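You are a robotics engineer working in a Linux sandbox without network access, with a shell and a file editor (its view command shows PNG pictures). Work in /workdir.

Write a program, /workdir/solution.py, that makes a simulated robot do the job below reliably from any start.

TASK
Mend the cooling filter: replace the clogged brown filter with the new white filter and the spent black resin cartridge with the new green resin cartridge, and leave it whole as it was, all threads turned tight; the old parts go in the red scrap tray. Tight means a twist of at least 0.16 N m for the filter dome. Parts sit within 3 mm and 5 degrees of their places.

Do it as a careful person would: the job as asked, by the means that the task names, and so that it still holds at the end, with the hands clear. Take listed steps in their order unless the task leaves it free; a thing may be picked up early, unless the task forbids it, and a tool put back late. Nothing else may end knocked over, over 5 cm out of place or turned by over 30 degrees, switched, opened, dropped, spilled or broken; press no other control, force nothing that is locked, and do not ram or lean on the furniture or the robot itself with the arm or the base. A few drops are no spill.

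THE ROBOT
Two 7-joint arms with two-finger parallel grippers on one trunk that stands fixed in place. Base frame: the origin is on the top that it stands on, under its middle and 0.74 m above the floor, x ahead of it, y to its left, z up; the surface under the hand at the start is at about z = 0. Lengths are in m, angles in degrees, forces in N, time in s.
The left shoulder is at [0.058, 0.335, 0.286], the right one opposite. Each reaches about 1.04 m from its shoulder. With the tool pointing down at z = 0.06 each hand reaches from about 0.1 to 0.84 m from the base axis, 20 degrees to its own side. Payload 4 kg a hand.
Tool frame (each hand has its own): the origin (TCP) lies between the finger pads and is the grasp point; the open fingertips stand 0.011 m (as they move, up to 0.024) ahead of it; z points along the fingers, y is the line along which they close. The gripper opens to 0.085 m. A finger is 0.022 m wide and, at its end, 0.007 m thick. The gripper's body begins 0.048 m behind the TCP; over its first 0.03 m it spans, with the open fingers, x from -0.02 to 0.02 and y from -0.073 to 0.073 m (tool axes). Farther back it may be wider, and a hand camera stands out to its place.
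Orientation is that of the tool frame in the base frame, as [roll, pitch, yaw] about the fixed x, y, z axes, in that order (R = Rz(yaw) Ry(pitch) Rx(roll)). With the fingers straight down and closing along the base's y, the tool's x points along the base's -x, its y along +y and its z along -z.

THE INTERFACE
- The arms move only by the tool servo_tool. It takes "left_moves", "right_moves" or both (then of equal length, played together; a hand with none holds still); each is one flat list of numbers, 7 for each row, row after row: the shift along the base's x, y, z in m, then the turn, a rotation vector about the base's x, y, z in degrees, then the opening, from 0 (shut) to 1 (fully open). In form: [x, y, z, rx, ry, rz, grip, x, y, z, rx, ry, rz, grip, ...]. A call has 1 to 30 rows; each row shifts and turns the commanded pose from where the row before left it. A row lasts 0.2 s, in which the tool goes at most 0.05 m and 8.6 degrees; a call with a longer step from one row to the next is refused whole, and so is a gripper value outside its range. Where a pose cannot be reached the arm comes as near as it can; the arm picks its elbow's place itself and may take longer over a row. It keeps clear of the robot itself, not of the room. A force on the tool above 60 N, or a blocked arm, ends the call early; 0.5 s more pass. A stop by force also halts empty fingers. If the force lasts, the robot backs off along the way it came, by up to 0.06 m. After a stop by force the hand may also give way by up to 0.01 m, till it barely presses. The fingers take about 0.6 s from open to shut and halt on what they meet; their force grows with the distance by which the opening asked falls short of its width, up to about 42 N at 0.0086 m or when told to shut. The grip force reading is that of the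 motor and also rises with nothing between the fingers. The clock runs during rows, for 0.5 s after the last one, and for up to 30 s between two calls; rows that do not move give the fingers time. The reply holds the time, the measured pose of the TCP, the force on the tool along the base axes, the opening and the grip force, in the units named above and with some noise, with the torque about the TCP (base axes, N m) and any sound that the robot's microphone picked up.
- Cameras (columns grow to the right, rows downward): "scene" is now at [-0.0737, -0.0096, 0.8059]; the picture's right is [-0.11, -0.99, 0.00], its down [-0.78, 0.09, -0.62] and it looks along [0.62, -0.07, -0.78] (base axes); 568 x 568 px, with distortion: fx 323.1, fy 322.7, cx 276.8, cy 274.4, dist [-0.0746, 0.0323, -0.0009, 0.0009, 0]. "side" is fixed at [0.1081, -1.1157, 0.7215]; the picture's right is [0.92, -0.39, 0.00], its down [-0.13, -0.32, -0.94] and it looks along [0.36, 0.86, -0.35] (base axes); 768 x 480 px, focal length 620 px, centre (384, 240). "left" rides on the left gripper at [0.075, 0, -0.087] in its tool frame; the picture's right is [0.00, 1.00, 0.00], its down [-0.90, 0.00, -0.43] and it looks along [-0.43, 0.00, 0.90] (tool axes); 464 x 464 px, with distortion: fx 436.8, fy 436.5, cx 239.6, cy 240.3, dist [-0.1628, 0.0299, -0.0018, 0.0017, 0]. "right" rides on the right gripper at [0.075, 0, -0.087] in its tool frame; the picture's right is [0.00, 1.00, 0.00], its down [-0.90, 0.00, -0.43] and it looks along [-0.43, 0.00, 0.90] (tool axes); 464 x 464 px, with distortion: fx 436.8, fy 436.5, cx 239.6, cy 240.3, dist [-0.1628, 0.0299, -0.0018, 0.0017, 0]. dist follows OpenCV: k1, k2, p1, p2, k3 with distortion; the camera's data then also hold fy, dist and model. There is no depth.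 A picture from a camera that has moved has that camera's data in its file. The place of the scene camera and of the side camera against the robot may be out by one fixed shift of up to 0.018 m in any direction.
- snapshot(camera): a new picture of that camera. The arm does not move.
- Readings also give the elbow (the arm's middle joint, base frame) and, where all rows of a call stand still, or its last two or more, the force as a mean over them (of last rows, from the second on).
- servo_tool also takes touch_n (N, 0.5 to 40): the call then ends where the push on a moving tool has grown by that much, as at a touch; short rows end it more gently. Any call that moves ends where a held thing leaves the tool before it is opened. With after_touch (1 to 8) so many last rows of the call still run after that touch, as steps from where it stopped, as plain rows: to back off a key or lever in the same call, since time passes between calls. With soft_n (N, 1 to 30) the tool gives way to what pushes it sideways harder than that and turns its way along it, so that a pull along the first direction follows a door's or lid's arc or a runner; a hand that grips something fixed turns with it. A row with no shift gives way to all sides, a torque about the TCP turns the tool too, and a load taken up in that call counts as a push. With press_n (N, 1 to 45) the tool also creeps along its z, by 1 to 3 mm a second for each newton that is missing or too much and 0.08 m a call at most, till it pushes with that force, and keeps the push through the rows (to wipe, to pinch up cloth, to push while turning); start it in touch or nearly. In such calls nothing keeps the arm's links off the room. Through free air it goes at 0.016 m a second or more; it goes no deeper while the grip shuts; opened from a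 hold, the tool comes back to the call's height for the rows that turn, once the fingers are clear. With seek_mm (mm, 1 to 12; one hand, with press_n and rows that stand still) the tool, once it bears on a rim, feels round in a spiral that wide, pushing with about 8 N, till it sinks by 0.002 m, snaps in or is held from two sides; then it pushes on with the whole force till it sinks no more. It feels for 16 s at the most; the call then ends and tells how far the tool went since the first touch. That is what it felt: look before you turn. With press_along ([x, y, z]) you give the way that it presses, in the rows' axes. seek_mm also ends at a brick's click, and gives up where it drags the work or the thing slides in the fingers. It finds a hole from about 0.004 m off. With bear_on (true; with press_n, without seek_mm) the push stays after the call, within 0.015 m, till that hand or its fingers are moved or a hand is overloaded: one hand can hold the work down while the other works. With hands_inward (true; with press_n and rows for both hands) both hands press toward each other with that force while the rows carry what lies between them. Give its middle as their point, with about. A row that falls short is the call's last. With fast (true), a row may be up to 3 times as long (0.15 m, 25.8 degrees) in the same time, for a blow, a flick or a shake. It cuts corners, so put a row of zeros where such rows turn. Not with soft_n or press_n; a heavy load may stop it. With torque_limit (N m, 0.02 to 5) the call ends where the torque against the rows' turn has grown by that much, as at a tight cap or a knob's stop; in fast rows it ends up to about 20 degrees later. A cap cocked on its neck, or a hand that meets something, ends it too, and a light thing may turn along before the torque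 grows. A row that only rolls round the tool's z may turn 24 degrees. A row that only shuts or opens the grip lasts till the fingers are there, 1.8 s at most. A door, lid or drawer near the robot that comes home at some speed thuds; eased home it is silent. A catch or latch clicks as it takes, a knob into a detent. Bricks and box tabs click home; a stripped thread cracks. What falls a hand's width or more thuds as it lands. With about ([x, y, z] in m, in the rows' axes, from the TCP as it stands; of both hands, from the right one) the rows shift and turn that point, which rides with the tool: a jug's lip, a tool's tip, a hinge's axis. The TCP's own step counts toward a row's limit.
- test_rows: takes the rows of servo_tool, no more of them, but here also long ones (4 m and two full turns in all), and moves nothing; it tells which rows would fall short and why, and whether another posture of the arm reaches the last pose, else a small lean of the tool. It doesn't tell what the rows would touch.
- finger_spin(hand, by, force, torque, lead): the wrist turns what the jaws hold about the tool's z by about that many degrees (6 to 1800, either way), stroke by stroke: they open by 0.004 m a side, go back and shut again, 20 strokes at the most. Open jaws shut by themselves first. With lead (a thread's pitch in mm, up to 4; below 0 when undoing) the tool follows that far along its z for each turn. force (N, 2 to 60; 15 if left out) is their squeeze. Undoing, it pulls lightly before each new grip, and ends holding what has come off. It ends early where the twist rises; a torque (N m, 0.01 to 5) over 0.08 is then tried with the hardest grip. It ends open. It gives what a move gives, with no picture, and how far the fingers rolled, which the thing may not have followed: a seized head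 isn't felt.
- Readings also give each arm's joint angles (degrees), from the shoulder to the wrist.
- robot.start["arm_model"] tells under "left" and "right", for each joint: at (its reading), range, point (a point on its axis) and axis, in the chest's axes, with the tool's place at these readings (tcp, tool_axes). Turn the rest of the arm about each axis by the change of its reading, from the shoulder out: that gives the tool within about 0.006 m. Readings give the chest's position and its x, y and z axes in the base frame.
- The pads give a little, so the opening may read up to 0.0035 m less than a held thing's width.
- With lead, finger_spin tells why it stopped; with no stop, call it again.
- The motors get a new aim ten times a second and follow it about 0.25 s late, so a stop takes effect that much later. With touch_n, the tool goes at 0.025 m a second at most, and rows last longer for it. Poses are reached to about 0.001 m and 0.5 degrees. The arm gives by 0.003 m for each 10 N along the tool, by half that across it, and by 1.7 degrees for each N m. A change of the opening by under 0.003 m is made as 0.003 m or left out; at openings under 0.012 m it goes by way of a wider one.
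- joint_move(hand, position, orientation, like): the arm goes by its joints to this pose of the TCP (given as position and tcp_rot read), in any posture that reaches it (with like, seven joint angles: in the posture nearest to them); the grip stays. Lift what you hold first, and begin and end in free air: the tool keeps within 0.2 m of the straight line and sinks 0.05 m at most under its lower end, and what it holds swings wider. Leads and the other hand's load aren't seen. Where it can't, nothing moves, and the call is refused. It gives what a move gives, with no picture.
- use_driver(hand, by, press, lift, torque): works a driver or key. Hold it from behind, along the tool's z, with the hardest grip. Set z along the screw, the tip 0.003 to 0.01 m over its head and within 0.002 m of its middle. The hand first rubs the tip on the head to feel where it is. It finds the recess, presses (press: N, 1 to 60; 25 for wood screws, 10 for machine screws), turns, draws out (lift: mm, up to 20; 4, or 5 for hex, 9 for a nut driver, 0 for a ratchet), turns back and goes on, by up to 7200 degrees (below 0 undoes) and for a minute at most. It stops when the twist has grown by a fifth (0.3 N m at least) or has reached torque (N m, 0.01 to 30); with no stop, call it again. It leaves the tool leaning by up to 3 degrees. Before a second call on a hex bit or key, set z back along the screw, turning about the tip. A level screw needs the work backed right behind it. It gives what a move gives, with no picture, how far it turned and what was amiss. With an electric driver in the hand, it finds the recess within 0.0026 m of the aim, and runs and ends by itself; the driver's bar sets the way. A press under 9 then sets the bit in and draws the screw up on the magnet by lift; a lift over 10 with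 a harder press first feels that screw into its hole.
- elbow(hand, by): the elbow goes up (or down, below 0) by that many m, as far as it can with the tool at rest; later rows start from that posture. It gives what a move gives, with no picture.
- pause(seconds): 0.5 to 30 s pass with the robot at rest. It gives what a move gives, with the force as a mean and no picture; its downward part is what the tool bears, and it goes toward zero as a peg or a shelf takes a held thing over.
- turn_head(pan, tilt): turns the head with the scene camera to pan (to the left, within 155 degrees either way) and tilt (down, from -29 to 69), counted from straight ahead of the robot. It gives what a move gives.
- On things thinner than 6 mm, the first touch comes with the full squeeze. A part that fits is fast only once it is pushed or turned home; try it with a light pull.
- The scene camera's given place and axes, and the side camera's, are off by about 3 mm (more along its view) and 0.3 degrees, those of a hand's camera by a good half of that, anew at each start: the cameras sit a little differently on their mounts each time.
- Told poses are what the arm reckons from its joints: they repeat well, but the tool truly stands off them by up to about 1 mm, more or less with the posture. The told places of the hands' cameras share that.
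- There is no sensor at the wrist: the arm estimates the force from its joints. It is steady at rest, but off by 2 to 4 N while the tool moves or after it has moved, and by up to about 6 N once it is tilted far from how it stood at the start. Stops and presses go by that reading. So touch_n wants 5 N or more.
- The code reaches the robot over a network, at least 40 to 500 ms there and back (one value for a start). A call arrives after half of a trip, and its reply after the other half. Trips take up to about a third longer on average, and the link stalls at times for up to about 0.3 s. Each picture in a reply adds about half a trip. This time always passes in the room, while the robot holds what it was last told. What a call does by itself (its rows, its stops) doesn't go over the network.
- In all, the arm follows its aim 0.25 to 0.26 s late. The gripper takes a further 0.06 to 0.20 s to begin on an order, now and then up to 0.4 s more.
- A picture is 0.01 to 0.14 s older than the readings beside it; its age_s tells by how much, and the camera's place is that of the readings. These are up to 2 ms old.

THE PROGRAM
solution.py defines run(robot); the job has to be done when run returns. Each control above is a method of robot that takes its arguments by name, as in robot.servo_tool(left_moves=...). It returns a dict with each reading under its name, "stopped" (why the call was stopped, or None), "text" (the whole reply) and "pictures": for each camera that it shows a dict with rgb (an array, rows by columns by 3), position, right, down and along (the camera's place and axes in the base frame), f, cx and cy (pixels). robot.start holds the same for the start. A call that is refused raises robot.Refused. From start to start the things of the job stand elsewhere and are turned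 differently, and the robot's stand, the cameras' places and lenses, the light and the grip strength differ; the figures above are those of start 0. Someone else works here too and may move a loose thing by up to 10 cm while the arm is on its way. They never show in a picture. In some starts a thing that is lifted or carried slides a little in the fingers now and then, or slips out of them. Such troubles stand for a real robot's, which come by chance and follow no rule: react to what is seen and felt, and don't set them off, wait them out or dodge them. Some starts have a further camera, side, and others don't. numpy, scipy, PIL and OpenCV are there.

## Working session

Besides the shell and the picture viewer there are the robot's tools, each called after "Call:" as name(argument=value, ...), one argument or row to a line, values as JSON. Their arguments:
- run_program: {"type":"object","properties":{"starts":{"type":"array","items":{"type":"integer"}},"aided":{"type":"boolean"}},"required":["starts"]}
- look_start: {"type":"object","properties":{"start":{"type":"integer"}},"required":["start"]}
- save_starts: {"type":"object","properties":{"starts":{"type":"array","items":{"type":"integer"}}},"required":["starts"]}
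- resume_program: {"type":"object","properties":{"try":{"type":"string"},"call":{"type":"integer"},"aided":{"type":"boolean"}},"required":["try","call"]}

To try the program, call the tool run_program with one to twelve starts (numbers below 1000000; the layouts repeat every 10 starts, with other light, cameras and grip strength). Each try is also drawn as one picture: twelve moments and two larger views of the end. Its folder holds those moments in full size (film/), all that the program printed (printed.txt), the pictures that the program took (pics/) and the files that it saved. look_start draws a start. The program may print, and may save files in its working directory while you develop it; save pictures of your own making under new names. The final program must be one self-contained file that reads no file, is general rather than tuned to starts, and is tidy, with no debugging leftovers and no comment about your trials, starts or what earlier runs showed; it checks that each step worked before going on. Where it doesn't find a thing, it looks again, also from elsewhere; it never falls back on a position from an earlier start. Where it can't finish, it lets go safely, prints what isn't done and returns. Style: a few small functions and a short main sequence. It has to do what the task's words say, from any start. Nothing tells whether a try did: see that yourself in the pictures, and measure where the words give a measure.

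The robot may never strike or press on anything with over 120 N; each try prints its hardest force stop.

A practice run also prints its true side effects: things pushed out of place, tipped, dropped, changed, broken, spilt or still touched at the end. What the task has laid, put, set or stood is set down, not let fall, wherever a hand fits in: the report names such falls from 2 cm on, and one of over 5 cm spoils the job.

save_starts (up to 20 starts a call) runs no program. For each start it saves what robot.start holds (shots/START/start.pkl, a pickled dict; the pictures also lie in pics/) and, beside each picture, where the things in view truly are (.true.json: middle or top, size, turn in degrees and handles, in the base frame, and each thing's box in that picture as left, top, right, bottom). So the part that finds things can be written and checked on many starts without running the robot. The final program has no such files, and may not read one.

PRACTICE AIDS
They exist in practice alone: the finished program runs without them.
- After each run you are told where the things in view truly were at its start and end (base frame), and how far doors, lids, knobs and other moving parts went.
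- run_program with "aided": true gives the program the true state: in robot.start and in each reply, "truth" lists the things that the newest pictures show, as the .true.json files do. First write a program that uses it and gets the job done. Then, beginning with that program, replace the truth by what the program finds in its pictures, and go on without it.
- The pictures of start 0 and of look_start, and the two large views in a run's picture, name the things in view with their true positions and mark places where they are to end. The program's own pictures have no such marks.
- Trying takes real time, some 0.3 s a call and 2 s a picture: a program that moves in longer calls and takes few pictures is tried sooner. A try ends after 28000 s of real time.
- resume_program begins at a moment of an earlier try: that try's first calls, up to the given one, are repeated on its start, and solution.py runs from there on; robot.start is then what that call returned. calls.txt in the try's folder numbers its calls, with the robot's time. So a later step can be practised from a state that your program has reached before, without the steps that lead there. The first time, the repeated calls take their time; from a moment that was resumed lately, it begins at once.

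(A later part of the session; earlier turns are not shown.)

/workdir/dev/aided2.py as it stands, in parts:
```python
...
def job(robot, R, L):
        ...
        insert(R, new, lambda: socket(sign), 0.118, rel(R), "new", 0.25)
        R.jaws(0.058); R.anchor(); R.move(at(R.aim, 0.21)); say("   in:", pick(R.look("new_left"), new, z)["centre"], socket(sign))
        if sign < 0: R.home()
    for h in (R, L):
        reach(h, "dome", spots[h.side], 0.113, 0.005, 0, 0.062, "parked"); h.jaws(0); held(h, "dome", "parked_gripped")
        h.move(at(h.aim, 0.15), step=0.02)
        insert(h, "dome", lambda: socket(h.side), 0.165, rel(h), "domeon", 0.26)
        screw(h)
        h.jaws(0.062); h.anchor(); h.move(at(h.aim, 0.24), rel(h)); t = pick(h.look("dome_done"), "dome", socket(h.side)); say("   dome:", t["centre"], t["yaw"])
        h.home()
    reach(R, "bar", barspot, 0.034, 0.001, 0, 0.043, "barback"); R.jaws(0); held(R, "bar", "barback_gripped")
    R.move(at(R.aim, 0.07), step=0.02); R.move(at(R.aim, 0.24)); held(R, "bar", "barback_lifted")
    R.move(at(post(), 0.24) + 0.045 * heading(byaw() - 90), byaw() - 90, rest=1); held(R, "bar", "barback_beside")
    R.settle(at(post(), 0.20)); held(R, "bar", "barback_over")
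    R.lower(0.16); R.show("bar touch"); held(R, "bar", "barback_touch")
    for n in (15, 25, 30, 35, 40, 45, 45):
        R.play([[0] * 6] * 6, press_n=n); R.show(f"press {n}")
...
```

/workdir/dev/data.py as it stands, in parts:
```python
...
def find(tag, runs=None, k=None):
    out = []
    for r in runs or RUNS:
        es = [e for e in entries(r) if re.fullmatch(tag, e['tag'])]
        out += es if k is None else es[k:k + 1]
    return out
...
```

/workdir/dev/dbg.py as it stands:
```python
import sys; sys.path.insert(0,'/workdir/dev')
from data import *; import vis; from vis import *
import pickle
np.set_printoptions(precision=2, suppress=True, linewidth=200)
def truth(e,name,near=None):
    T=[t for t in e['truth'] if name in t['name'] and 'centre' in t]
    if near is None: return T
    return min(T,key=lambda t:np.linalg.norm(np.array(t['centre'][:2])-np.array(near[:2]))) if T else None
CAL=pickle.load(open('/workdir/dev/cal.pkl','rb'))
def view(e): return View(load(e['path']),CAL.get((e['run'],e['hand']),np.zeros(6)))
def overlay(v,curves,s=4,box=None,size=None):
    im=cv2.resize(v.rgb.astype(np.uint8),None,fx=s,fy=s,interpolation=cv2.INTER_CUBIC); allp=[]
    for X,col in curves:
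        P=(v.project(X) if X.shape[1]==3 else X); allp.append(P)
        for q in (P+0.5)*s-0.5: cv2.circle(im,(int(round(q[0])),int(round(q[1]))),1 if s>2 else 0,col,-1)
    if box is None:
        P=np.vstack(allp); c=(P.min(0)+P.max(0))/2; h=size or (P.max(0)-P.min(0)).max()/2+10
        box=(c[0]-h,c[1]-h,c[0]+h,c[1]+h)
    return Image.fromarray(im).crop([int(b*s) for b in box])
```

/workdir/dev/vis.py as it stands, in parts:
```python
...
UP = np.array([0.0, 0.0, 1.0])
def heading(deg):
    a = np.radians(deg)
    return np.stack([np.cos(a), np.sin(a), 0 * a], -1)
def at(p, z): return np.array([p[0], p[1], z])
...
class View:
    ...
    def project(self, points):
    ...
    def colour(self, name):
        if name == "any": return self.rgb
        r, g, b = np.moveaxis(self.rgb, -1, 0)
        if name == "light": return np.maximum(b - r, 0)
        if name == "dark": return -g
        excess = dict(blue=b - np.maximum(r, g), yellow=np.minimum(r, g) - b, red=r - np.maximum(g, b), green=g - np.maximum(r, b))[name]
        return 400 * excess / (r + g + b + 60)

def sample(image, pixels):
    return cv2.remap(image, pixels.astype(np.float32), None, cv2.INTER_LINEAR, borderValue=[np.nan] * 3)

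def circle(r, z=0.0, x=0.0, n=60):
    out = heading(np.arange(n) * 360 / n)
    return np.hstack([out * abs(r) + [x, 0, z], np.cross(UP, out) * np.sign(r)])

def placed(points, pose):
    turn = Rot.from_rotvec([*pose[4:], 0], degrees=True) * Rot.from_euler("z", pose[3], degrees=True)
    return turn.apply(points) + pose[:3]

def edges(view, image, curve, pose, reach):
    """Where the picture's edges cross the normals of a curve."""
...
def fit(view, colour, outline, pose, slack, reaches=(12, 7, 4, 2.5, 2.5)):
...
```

View /workdir/tmp/a.png

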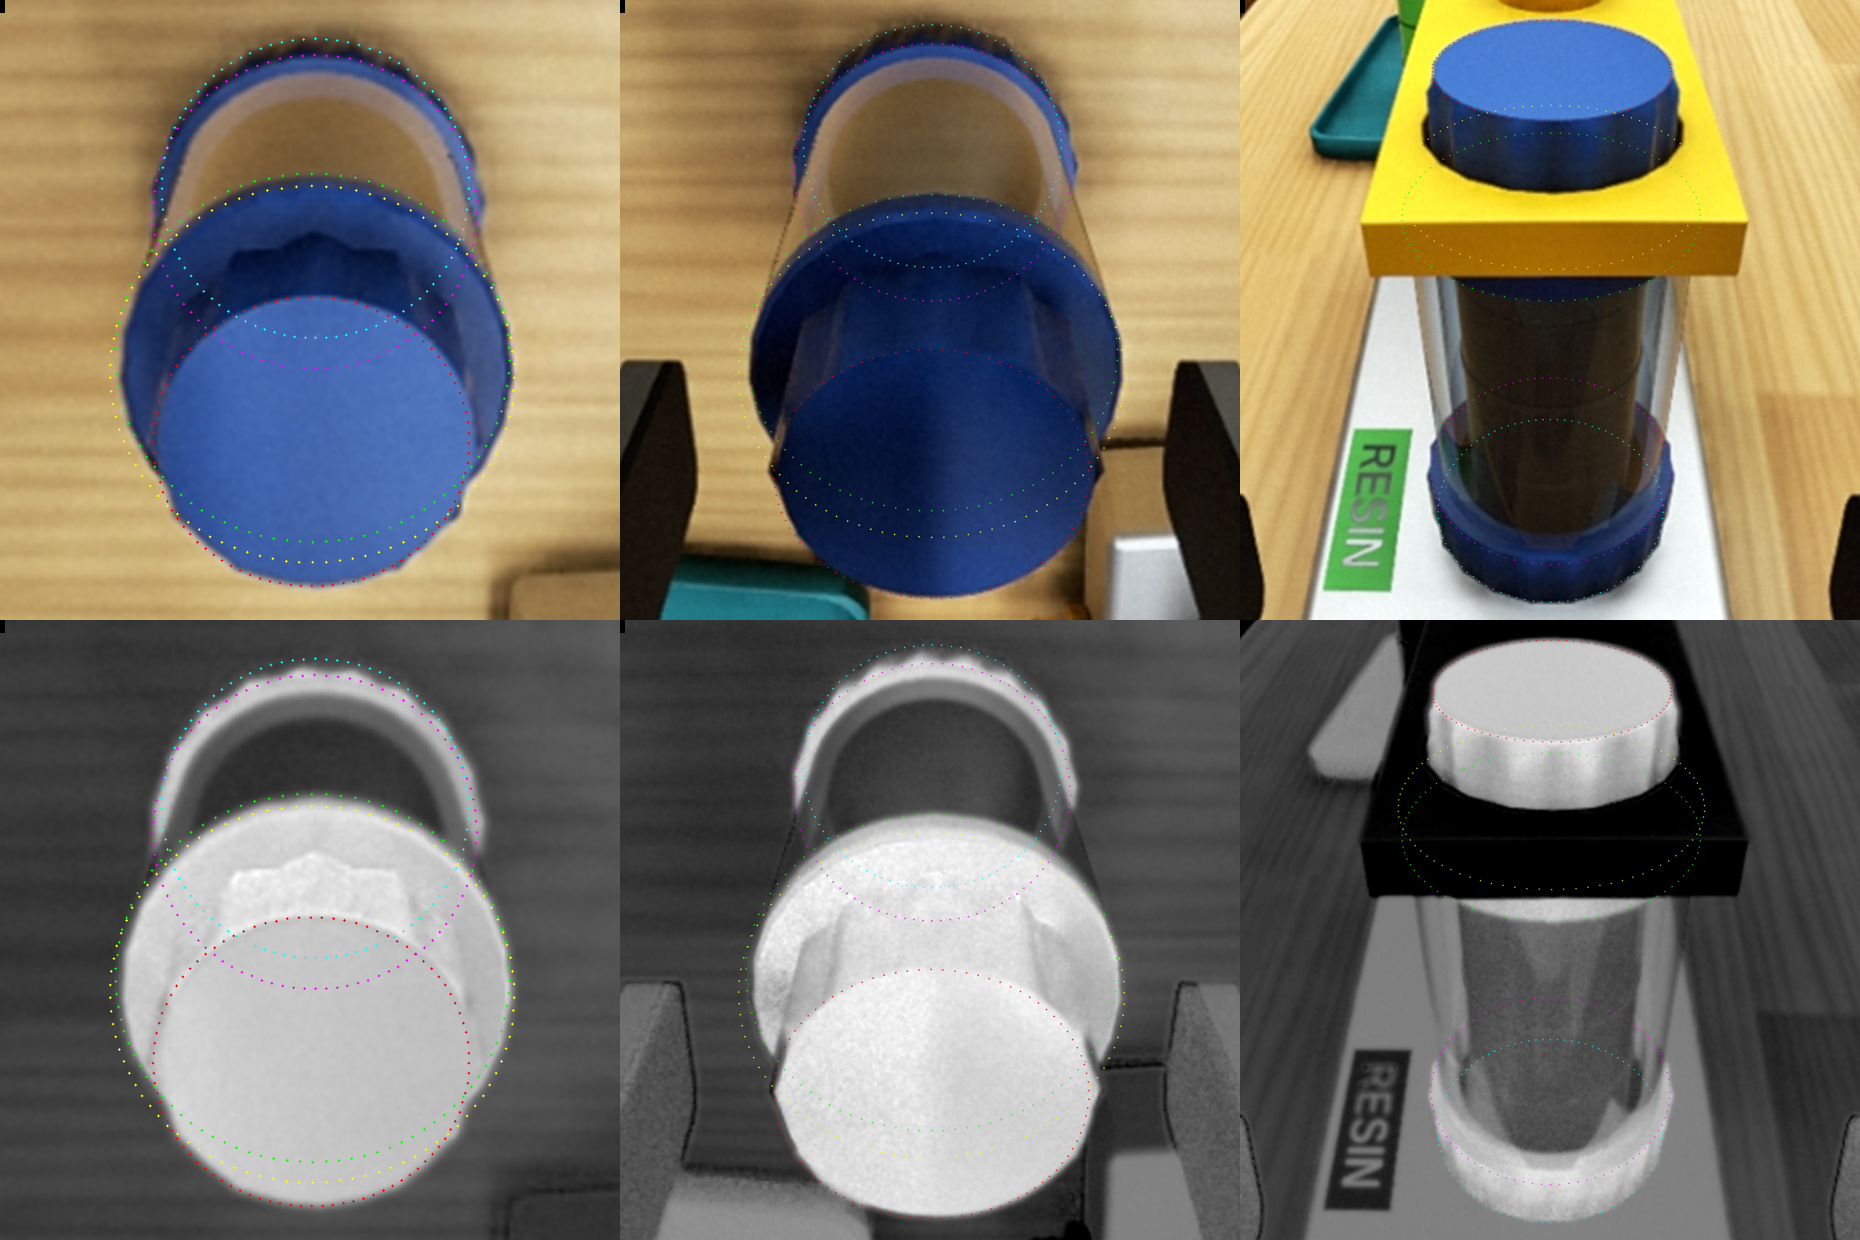

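```bash
cd /workdir && cat >> dev/vis.py <<'E'

def rim(eye, pose, rings, hiding=()):
    """The arcs of a round part's rings (radius, height) that form its silhouette."""
    eye = (eye - pose[:3]) @ placed(np.eye(3), np.r_[0, 0, 0, pose[3:]]).T
    arcs = []
    for r, z in rings:
        arc = circle(r, z)
        for r2, z2 in (*rings, *hiding):
            crossing = eye + (arc[:, :3] - eye) * (z2 - eye[2]) / (z - eye[2])
            arc = arc[np.hypot(*crossing.T[:2]) > r2 - 1e-5]
        arcs.append(arc)
    return np.vstack(arcs)

HEAD = [(0.0188, 0), (0.0252, -0.020), (0.0252, -0.026)]
COLLAR = [(0.0283, -0.097), (0.0278, -0.110)]
def dome_outline(eye, pose):
    return np.vstack([rim(eye, pose, HEAD), rim(eye, pose, COLLAR, [*HEAD, (0.026, -0.06)])])

def cartridge_outline(eye, pose):
    return np.vstack([circle(0.0186), circle(0.005, n=20)])

def held_outline(eye, pose):
    return np.vstack([cartridge_outline(eye, pose), rim(eye, pose, [(0.0186, -0.085)], [(0.0186, -0.07)])])

def socket_outline(eye, pose):
    return np.vstack([rim(eye, pose, [(0.0228, 0.011), (0.0228, 0.0)]), circle(0.005, n=20)])

def bar_outline(eye, pose):
    sides = [[s * x, s * 0.027, 0, -s, 0, 0] for s in (-1, 1) for x in np.linspace(-0.084, 0.084, 40)]
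    ends = [[s * 0.088, y, 0, 0, s, 0] for s in (-1, 1) for y in np.linspace(-0.022, 0.022, 12)]
    curve = np.vstack([sides, ends, circle(-0.0215, x=-0.06, n=40), circle(-0.0215, x=0.06, n=40)])
    outward = placed(np.cross(curve[:, 3:], UP), np.r_[0, 0, 0, pose[3:]])
    facing = ((eye - placed(curve[:, :3], pose)) * outward).sum(1) > 0
    curve[:, 2] = np.where(facing, -0.034, -0.024)
    return curve

def plan(view, image, z, near, half):
    """The picture redrawn from straight above on the level z, one cell a millimetre."""
    steps = np.arange(-half, half, 0.001)
    grid = np.stack(np.meshgrid(near[0] + steps, near[1] + steps, [z], indexing="ij"), -1)[:, :, 0]
    return grid, sample(image, view.project(grid))

def patches(view, colour, level, z, near, half, width):
    """Rectangles (middle, yaw, length, width) round the patches of a colour that are at least so wide."""
    grid, values = plan(view, cv2.GaussianBlur(view.colour(colour), None, 1), z, near, half)
    mask = cv2.morphologyEx(np.uint8(values > level), cv2.MORPH_OPEN, cv2.getStructuringElement(cv2.MORPH_ELLIPSE, (width, width)))
    found = []
    for contour in cv2.findContours(mask, cv2.RETR_EXTERNAL, cv2.CHAIN_APPROX_SIMPLE)[0]:
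        (x, y), (a, b), angle = cv2.minAreaRect(np.float32(contour[:, 0, ::-1]))
        found.append((grid[0, 0] + [x / 1000, y / 1000, 0], (angle + 90 * (b > a)) % 180, max(a, b) / 1000, min(a, b) / 1000))
    return sorted(found, key=lambda f: np.linalg.norm((f[0] - near)[:2]))

def rounds(view, z, near, half, radii):
    """Middles of concentric circular edges on the level z, the clearest first."""
    grid, rgb = plan(view, np.log(view.rgb + 25), z, near, half + 0.03)
    gx, gy = (np.nan_to_num(np.gradient(cv2.GaussianBlur(rgb, None, 0.8), axis=k)) for k in (0, 1))
    turn = ((gx + 1j * gy) ** 2).sum(2) / ((gx ** 2 + gy ** 2).sum(2) + 0.002)
    steps = np.arange(-26, 27) / 1000
    spot = steps[:, None] + 1j * steps
    rings = [np.exp(-0.5 * ((abs(spot) - r) / 0.0007) ** 2) for r in radii]
    kernel = sum(ring / ring.sum() for ring in rings) / len(rings) * np.exp(2j * np.angle(spot))
    score = cv2.filter2D(turn.real, -1, kernel.real) + cv2.filter2D(turn.imag, -1, kernel.imag)
    peaks = (score == cv2.dilate(score, np.ones((21, 21)))) & (score > 0.35)
    order = np.argsort(-score[peaks])
    return list(zip(grid[peaks][order], score[peaks][order]))
E
cat > dev/t2.py <<'E'
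from dbg import *
import collections
# per-ring residuals and accuracy for the dome
def ringres(v,colour,outline,pose):
    cur=outline(v.eye,pose); f,n,c=edges(v,cv2.GaussianBlur(v.colour(colour),None,0.7),cur,pose,4)
    r=((f-v.project(placed(cur[:,:3],pose)))*n).sum(1)*np.linalg.norm(placed(cur[:,:3],pose)-v.eye,axis=1)/437*1000
    return cur,r,c
for tags in ('dome_reach0','parked_reach0','dome_done','domepark_left','dome_reach1','parked_reach1','domeon_over','domeon_seated'):
    E=[];RR=collections.defaultdict(list)
    for e in find(tags):
        v=view(e); d=truth(e,'dome',e['pos']); c=np.array([*d['centre'][:2],d['centre'][2]+0.056])
        if tags in('dome_reach0','parked_reach0','dome_done','domepark_left'):
            P=patches(v,'blue',45,c[2]-0.013,e['pos'],0.15,29); g=at(P[0][0],c[2])
        else: g=c+[0.001,-0.001,0.002]
        pose,q=fit(v,'blue',dome_outline,[*g,0,0,0],[.01,.01,.005,0,0,0])
        o=heading(e['yaw']); l=heading(e['yaw']+90)
        E.append([(g-c)@o*1000,(pose[:3]-c)@o*1000,(pose[:3]-c)@l*1000,(pose[2]-c[2])*1000,q])
        cur,r,ok=ringres(v,'blue',dome_outline,pose)
        for z in set(cur[:,2]):
            m=ok&(cur[:,2]==z)
            if m.any(): RR[z].append(np.median(r[m]))
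    E=np.array(E); print(tags,len(E),'mean',E.mean(0),'sd',E.std(0),'minq',E[:,4].min().round(2),{float(z):round(float(np.mean(r)),2) for z,r in sorted(RR.items())})
E
cd dev && time python3 t2.py
```

```text
dome_reach0 32 mean [-1.67  0.55 -0.08 -0.97  0.97] sd [0.68 0.65 0.45 0.48 0.04] minq 0.85 {-0.11: -0.13, -0.097: 0.06, -0.026: 0.04, -0.02: -0.16, 0.0: 0.04}
parked_reach0 28 mean [-1.48  0.48  0.01 -1.24  0.92] sd [0.56 0.52 0.39 0.4  0.02] minq 0.87 {-0.11: -0.57, -0.097: 0.4, -0.026: 0.01, -0.02: -0.15, 0.0: -0.0}
dome_done 28 mean [-1.86  0.57 -0.11 -0.98  0.99] sd [0.65 0.68 0.43 0.47 0.02] minq 0.91 {-0.11: -0.13, -0.097: 0.09, -0.026: 0.01, -0.02: -0.13, 0.0: 0.01}
domepark_left 31 mean [-1.39  0.52  0.09 -1.37  0.92] sd [0.65 0.48 0.42 0.35 0.03] minq 0.88 {-0.11: -0.55, -0.097: 0.39, -0.026: -0.01, -0.02: -0.15, 0.0: -0.0}
dome_reach1 32 mean [ 0.67 -0.1  -0.09  0.24  0.73] sd [0.74 0.59 0.47 0.44 0.04] minq 0.65 {-0.11: -0.1, -0.097: -0.0, -0.026: 0.13, -0.02: -0.56, 0.0: -0.02}
parked_reach1 28 mean [ 1.    0.51  0.14 -0.8   0.63] sd [0.   0.66 0.42 0.54 0.04] minq 0.55 {-0.11: -0.47, -0.097: 0.42, -0.026: 0.39, -0.02: -0.41, 0.0: -0.01}
domeon_over 28 mean [ 0.69 -0.17 -0.05  0.43  0.66] sd [0.73 0.62 0.46 0.56 0.07] minq 0.53 {-0.11: -0.11, -0.097: 0.14, -0.026: -0.01, -0.02: -0.16, 0.0: -0.01}
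domeon_seated 28 mean [ 0.69 -0.05 -0.1   0.21  0.73] sd [0.73 0.65 0.49 0.42 0.06] minq 0.6 {-0.11: -0.26, -0.097: 0.02, -0.026: 0.04, -0.02: -0.18, 0.0: -0.01}
real	0m6.924s
user	0m6.551s
sys	0m0.350s
```

```bash
cd /workdir && ls . dev && cat dev/aided2.py
```

```text
.:
dev
pics
runs
shots
solution.py
start0
tmp

dev:
aided1.py
aided2.py
cal.pkl
camtools.py
data.py
dbg.py
e1.py
e2.py
e3.py
e4.py
e5.py
e6.py
e7.py
e8.py
e9.py
head1.py
lib0.py
mont.py
t1.py
t2.py
vis.py
import json
import numpy as np
from scipy.spatial.transform import Rotation as Rot
np.set_printoptions(precision=4, suppress=True, linewidth=200)
UP = np.array([0.0, 0.0, 1.0])
DOWN = Rot.from_euler("y", 180, degrees=True)
LOG, TXT = [], []
def say(*a):
    TXT.append(" ".join(str(x) for x in a)); open("trace.txt", "w").write("\n".join(TXT))

def heading(deg): return np.array([np.cos(np.radians(deg)), np.sin(np.radians(deg)), 0.0])
def at(p, z): return np.array([p[0], p[1], z])
def wrap(a, period=360): return (a + period / 2) % period - period / 2
def attitude(yaw, lean=0.0): return Rot.from_euler("ZY", [yaw, lean], degrees=True) * DOWN

class Hand:
    def __init__(s, robot, name):
        s.robot, s.name, s.side = robot, name, 1 if name == "left" else -1
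        s.grip = 0.085; s.lean = 0.0
        s.read(robot.start); s.anchor()
    def read(s, r):
        n = s.name; s.reply = r
        s.pos = np.array(r[n + "_position"], float)
        s.rot = Rot.from_euler("xyz", r[n + "_tcp_rot"], degrees=True)
        s.opening = r[n + "_opening"]; s.force = np.array(r[n + "_ft_force"], float)
        s.joints = r[n + "_joint angles"]
        x = [l for l in r["text"].split("\n") if not l.startswith(("left", "right", "chest", "head", "time", "truth"))]
        if x: say("   !", n, r["time"], [l[:110] for l in x])
        return r
    def anchor(s):
        s.aim, s.aim_rot = s.pos.copy(), s.rot
        y = s.rot.as_matrix()[:, 1]
        rough = s.side * (150 - s.joints[6])
        s.yaw = rough + wrap(np.degrees(np.arctan2(-y[0], y[1])) - rough)
        m = s.rot.as_matrix(); s.lean = np.degrees(np.arctan2(m[2, 0], -m[2, 2])); s.lean = 0.0 if abs(s.lean) < 4 else s.lean
    def show(s, tag=""):
        r = s.reply
        say(f"{r['time']:6.1f}", s.name[0], tag, s.pos, r[s.name + "_tcp_rot"], "o", s.opening, "F", s.force, "Tz", r[s.name + "_wrist_torque"][2], "q", np.round(s.joints).astype(int))
    def play(s, rows, **k):
        for i in range(0, len(rows), 30):
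            flat = [float(v) for row in rows[i:i + 30] for v in (*row, s.grip / 0.085)]
            r = s.read(s.robot.servo_tool(**{s.name + "_moves": flat}, **k))
            if r["stopped"]:
                if "commanded pose is now the measured" in r["text"] or "touch_n" in k or True: s.anchor()
                return False
        return True
    def go(s, pos=None, yaw=None, lean=None, grip=None, step=0.04, rest=0, **k):
        pos = s.aim if pos is None else np.array(pos, float)
        yaw = s.yaw if yaw is None else yaw
        lean = s.lean if lean is None else lean
        if grip is not None: s.grip = grip
        n = int(max(1, np.ceil(np.linalg.norm(pos - s.aim) / step), np.ceil(np.hypot(yaw - s.yaw, lean - s.lean) / 7.5)))
        rows, last = [], s.aim_rot
        for f in np.arange(1, n + 1) / n:
            rot = attitude(s.yaw + f * (yaw - s.yaw), s.lean + f * (lean - s.lean))
            rows.append([*((pos - s.aim) / n), *(rot * last.inv()).as_rotvec(degrees=True)]); last = rot
        s.aim, s.aim_rot, s.yaw, s.lean = pos.copy(), last, yaw, lean
        return s.play(rows + [[0] * 6] * rest, **k)
    def move(s, pos=None, yaw=None, lean=None, **k):
        pos = s.aim.copy() if pos is None else np.array(pos, float)
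        yaw = s.yaw if yaw is None else yaw
        lean = s.lean if lean is None else lean
        for attempt in range(2):
            ok = s.go(pos, yaw, lean, **k)
            if np.linalg.norm(s.pos - pos) < 0.0035 and (s.rot * attitude(yaw, lean).inv()).magnitude() < 0.03: return True
            s.show(f"SHORT of {pos} {yaw}"); s.anchor()
        raise RuntimeError("cannot move")
    def roll(s, by, lead=0.0, step=24, **k):
        n = int(max(1, np.ceil(abs(by) / step)))
        axis = -s.aim_rot.apply([0, 0, 1])
        s.aim = s.aim + UP * lead * by / 360; s.yaw += by; s.aim_rot = Rot.from_rotvec(axis * by, degrees=True) * s.aim_rot
        return s.play([[0, 0, lead * by / 360 / n, *(axis * by / n)]] * n, **k)
    def jaws(s, g): s.grip = g; return s.play([[0] * 6])
    def settle(s, pos, yaw=None):
        s.move(pos, yaw, rest=1, step=0.03)
        for _ in range(2):
            e = pos - s.pos
            if np.linalg.norm(e[:2]) < 0.0004: break
            s.go(s.aim + at(e, 0), rest=1)
    def lower(s, z, step=0.004, n=7):
        for _ in range(4):
            f0 = s.force[2]
            if s.go(at(s.aim, z), step=step, touch_n=n): return False
            z1 = s.pos[2]
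            if s.go(at(s.aim, max(z, z1 - 0.012)), step=0.003, touch_n=n) or z1 - s.pos[2] > 0.0015: s.show(f"false touch at {z1}"); continue
            return True
    def look(s, tag):
        r = s.robot.snapshot(camera=s.name)
        LOG.append(dict(tag=tag, hand=s.name, pos=s.pos.tolist(), rot=s.reply[s.name + "_tcp_rot"], yaw=s.yaw, opening=s.opening, time=s.reply["time"], cam=r["pictures"][s.name]["position"].tolist(), truth=r["truth"]))
        json.dump(LOG, open("log.json", "w"))
        for t in r["truth"]:
            if "centre" in t and "dome" not in t["name"]:
                old = SEEN.get(t["name"])
                if old is not None and np.linalg.norm(np.array(old[:2]) - t["centre"][:2]) > 0.004 and np.linalg.norm(s.pos[:2] - t["centre"][:2]) > 0.02 or old is not None and s.opening > 0.05 and np.linalg.norm(np.array(old[:2]) - t["centre"][:2]) > 0.004: say("   CHANGED", t["name"], old, t["centre"], t["yaw"], t["tilt"], tag, s.reply["time"])
                SEEN[t["name"]] = t["centre"]; KNOWN[t["name"]] = t
        return r["truth"]
    def home(s):
        if s.aim[2] < 0.25: s.move(at(s.aim, 0.27))
        s.move([0.42, s.side * 0.38, 0.32], 0, 0)
SEEN, KNOWN = {}, {}
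def known(name): return [t for n, t in KNOWN.items() if name in n][0]
def pick(truth, name, near):
    c = [t for t in truth if name in t["name"] and "centre" in t]
    return min(c, key=lambda t: np.linalg.norm(np.array(t["centre"][:2]) - near[:2])) if c else None

def held(h, name, tag):
    t = pick(h.look(tag), name, h.pos)
    if t is None: say("   held", name, tag, "NOT SEEN", h.opening); raise RuntimeError("lost " + name)
    say("   held", name, tag, f"t={h.reply['time']}", "offset", h.rot.inv().apply(np.array(t["centre"]) - h.pos).round(4), "tilt", t["tilt"], "dyaw", round(wrap(t["yaw"] - h.yaw)), "open", h.opening, "centre", t["centre"])
    if h.opening < 0.015: raise RuntimeError("lost " + name)
    return np.array(t["centre"])

def reach(h, name, guess, top, dz, yaw, opening, tag):
    p = np.array(guess, float)
    if h.aim[2] < 0.24: h.move(at(h.aim, 0.24))
    for attempt in range(4):
        h.move(at(p, max(0.24, top + 0.08)), yaw, grip=opening)
        for k, height in enumerate((0.08, dz)):
            if k < 1: h.settle(at(p, top + height))
            else:
                h.settle(at(p, top + 0.035))
                if h.lower(top + dz, step=0.005, n=8): h.show("BUMP"); h.look(tag + "_bump"); break
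            t = pick(h.look(f"{tag}_reach{k}"), name, p)
            if t is None: say("   not seen", name); t = pick(h.robot.snapshot(camera="scene")["truth"], name, p)
            q = np.array(t["centre"]); moved = np.linalg.norm((q - p)[:2]); p = q
            if moved > 0.005: say("   MOVED", name, "stage", k, "by", round(moved, 3), t["centre"], t["yaw"], t["tilt"]); break
        else:
            return p
        h.move(at(h.aim, max(0.24, top + 0.08)))
    raise RuntimeError("cannot reach " + name)

def set_down(h, name, spot, z, yaw, opening, tag):
    h.move(at(spot, h.aim[2]), yaw); held(h, name, tag + "_carried")
    h.move(at(spot, z + 0.03), rest=1); held(h, name, tag + "_low")
    h.lower(z - 0.015); h.show("down " + name)
    h.jaws(opening); h.anchor(); h.move(at(h.aim, z + 0.08))
    t = pick(h.look(tag + "_left"), name, spot); say("   stands", t and (t["centre"], t["tilt"]))

def insert(h, name, socket_of, z, yaw, tag, carry):
    h.move(at(h.aim, carry)); held(h, name, tag + "_lifted")
    h.move(at(socket_of(), carry) + 0.045 * heading(yaw), yaw, rest=1); c = held(h, name, tag + "_beside")
    s = socket_of(); off = at(c - h.pos, 0); off = off if np.linalg.norm(off) > 0.0015 else 0 * off
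    h.settle(at(s - off, carry)); c = held(h, name, tag + "_over")
    off = at(c - h.pos, 0); off = off if np.linalg.norm(off) > 0.0015 else 0 * off
    if name != "dome": h.settle(at(s - off, z + 0.035))
    else: h.go(at(s - off, z + 0.03), step=0.005, touch_n=8)
    held(h, name, tag + "_near")
    h.lower(z - 0.008); h.show("seated " + name); held(h, name, tag + "_seated")

def unscrew(h):
    lo = h.side * 150 - 115
    for i in range(8):
        h.jaws(0.05); h.roll(lo - h.yaw); h.jaws(0)
        if abs(h.opening - 0.04) > 0.003: h.show("BAD GRIP")
        h.roll(230, 0.003); h.show("undone")
        if i >= 4:
            z = h.aim[2]
            if not h.lower(z + 0.015, step=0.003, n=9): return
            h.show("STILL ON"); h.go(at(h.aim, z))

def screw(h):
    hi = h.side * 150 + 115; total = 0
    def regrip():
        h.jaws(0.05); h.go(lean=0); h.roll(hi - h.yaw); h.jaws(0)
    for by in (230, 230, 230, 230, 105):
        regrip(); y = h.yaw
        ok = h.roll(-by, 0.003, torque_limit=0.35); total += y - h.yaw
        if not ok: h.show(f"EARLY {total}"); break
    for i in range(10):
        if h.yaw - 90 < hi - 250: regrip()
        y = h.yaw; ok = h.roll(-60, 0.003, step=2, torque_limit=0.25); total += y - h.yaw; h.show(f"tightA {ok} {total:.1f}")
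        if ok: continue
        y = h.yaw; ok = h.roll(-27, 0.003, step=0.9, torque_limit=0.35); total += y - h.yaw; h.show(f"tightB {ok} {total:.1f}")
        if not ok: break

def clearance(p, extra):
    c = [np.linalg.norm((p - e)[:2]) - r for e, r in extra]
    for n in ("filter block", "red scrap", "spares"):
        t = known(n); d = p - t["centre"]
        c.append(np.hypot(max(0, abs(d @ heading(t["yaw"])) - t["size"][0] / 2), max(0, abs(d @ heading(t["yaw"] + 90)) - t["size"][1] / 2)))
    return min(c)

def run(robot):
    R, L = Hand(robot, "right"), Hand(robot, "left")
    try: job(robot, R, L); print("DONE")
    except RuntimeError as e:
        say("FAILED", e); print("FAILED", e, TXT[-3:])
        for h in (R, L):
            if abs(h.pos[1]) < 0.37 or h.pos[2] < 0.3:
                robot.pause(seconds=2); h.anchor(); h.go(at(h.aim, 0.3)); say([(t["name"], t.get("centre"), t.get("tilt")) for t in h.look("failed")])

def job(robot, R, L):
    L.move([0.38, 0.30, 0.35], 0); L.look("survey")
    R.move([0.38, -0.30, 0.35], 0); R.look("survey")
    L.move([0.40, 0.02, 0.35], 0); L.look("survey")
    z = np.zeros(3); g = lambda n: np.array(known(n)["centre"])
    byaw = lambda: known("filter block")["yaw"]
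    post = lambda: at(g("filter block") + 0.008 * heading(byaw() + 90), 0)
    socket = lambda sign: post() + sign * 0.06 * heading(byaw())
    rel = lambda hand: byaw() - 90 + hand.side * 45
    for h in (R, L)[::-1]:
        for yaw, hz in ((0, 0.32), (0, 0.23), (90, 0.23), (180, 0.23), (180, 0.30)):
            h.move(at(post(), hz), byaw() - 90 + h.side * yaw, rest=1); h.look("calib")
        h.home()
    for attempt in range(3):
        p0 = post(); az = np.clip(byaw(), 70, 95); d = at(socket(1), 0.085)
        back = -attitude(az, 70).apply([0, 0, 1])
        L.move(d + 0.10 * back + 0.10 * UP, az, 70); L.move(d + 0.07 * back, rest=1); L.look("hold0")
        if np.linalg.norm(post() - p0) < 0.004: break
        L.move(d + 0.10 * back + 0.10 * UP)
    L.go(d + 0.005 * back, step=0.015, touch_n=8, rest=1); L.look("hold1"); L.jaws(0); L.show("holding")
    reach(R, "bar", post(), 0.165, 0.001, byaw() - 90, 0.043, "bar"); R.jaws(0); held(R, "bar", "bar_gripped")
    L.play([[0] * 6] * 5, press_n=20, press_along=[0, 0, -1], bear_on=True); L.show("press")
    for i in range(10):
        R.go(R.aim + 0.004 * UP, step=0.002, rest=2); R.show("pull")
        if "pop" in R.reply["text"] or R.pos[2] > 0.172: break
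    held(R, "bar", "bar_pulled")
    R.move(at(R.aim, 0.23)); held(R, "bar", "bar_lifted")
    L.play([[0] * 6] * 6, press_n=1, press_along=[0, 0, -1]); L.show("eased")
    L.jaws(0.085); L.show("opened"); L.anchor(); L.move(d + 0.10 * back); L.move(L.aim + 0.1 * UP); L.home()
    barspot = np.array([0.335, -0.38, 0])
    set_down(R, "bar", barspot, 0.036, 0, 0.043, "barpark")
    spots = {}
    for h in (R, L):
        reach(h, "dome", socket(h.side), 0.151, 0.005, rel(h), 0.062, "dome")
        unscrew(h); held(h, "dome", "dome_off")
        h.move(at(h.aim, 0.265), step=0.02); held(h, "dome", "dome_lifted")
        want = post()[1] + h.side * 0.14
        extra = [(barspot, 0.09)] + [(p, 0.06) for p in spots.values()]
        spots[h.side] = max((np.array([0.335, y, 0]) for y in h.side * np.arange(-0.1, 0.52, 0.01)), key=lambda p: min(clearance(p, extra), 0.06) - 0.02 * abs(p[1] - want))
        say("spot", spots[h.side], clearance(spots[h.side], extra))
        set_down(h, "dome", spots[h.side], 0.118, 0, 0.062, "domepark")
        if h is R: R.home()
    for sign, old, new in ((-1, "brown", "white"), (1, "black", "green")):
        reach(L, old, socket(sign), 0.123, -0.005, rel(L), 0.058, "old"); L.jaws(0); held(L, old, "old_gripped")
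        L.move(at(L.aim, 0.15), step=0.01); L.move(at(L.aim, 0.25)); held(L, old, "old_lifted")
        L.move(at(g("red scrap"), 0.25), 0); held(L, old, "tray"); tray = known("red scrap")
        set_down(L, old, np.array(tray["centre"]) - sign * 0.045 * heading(tray["yaw"]), 0.084, 45, 0.058, "scrap"); L.home()
        reach(R, new, g(new), 0.089, -0.005, known("spares")["yaw"] - 135, 0.058, "new"); R.jaws(0); held(R, new, "new_gripped")
        R.move(at(R.aim, 0.12), step=0.02)
        insert(R, new, lambda: socket(sign), 0.118, rel(R), "new", 0.25)
        R.jaws(0.058); R.anchor(); R.move(at(R.aim, 0.21)); say("   in:", pick(R.look("new_left"), new, z)["centre"], socket(sign))
        if sign < 0: R.home()
    for h in (R, L):
        reach(h, "dome", spots[h.side], 0.113, 0.005, 0, 0.062, "parked"); h.jaws(0); held(h, "dome", "parked_gripped")
        h.move(at(h.aim, 0.15), step=0.02)
        insert(h, "dome", lambda: socket(h.side), 0.165, rel(h), "domeon", 0.26)
        screw(h)
        h.jaws(0.062); h.anchor(); h.move(at(h.aim, 0.24), rel(h)); t = pick(h.look("dome_done"), "dome", socket(h.side)); say("   dome:", t["centre"], t["yaw"])
        h.home()
    reach(R, "bar", barspot, 0.034, 0.001, 0, 0.043, "barback"); R.jaws(0); held(R, "bar", "barback_gripped")
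    R.move(at(R.aim, 0.07), step=0.02); R.move(at(R.aim, 0.24)); held(R, "bar", "barback_lifted")
    R.move(at(post(), 0.24) + 0.045 * heading(byaw() - 90), byaw() - 90, rest=1); held(R, "bar", "barback_beside")
    R.settle(at(post(), 0.20)); held(R, "bar", "barback_over")
    R.lower(0.16); R.show("bar touch"); held(R, "bar", "barback_touch")
    for n in (15, 25, 30, 35, 40, 45, 45):
        R.play([[0] * 6] * 6, press_n=n); R.show(f"press {n}")
        if "snap" in R.reply["text"]: break
    R.play([[0] * 6] * 10, press_n=1); R.anchor(); held(R, "bar", "barback_pressed")
    R.go(R.aim + 0.006 * UP, step=0.002, rest=3); R.show("tug")
    R.jaws(0.043); R.anchor(); R.move(at(R.aim, 0.26)); R.look("end"); R.home()
```

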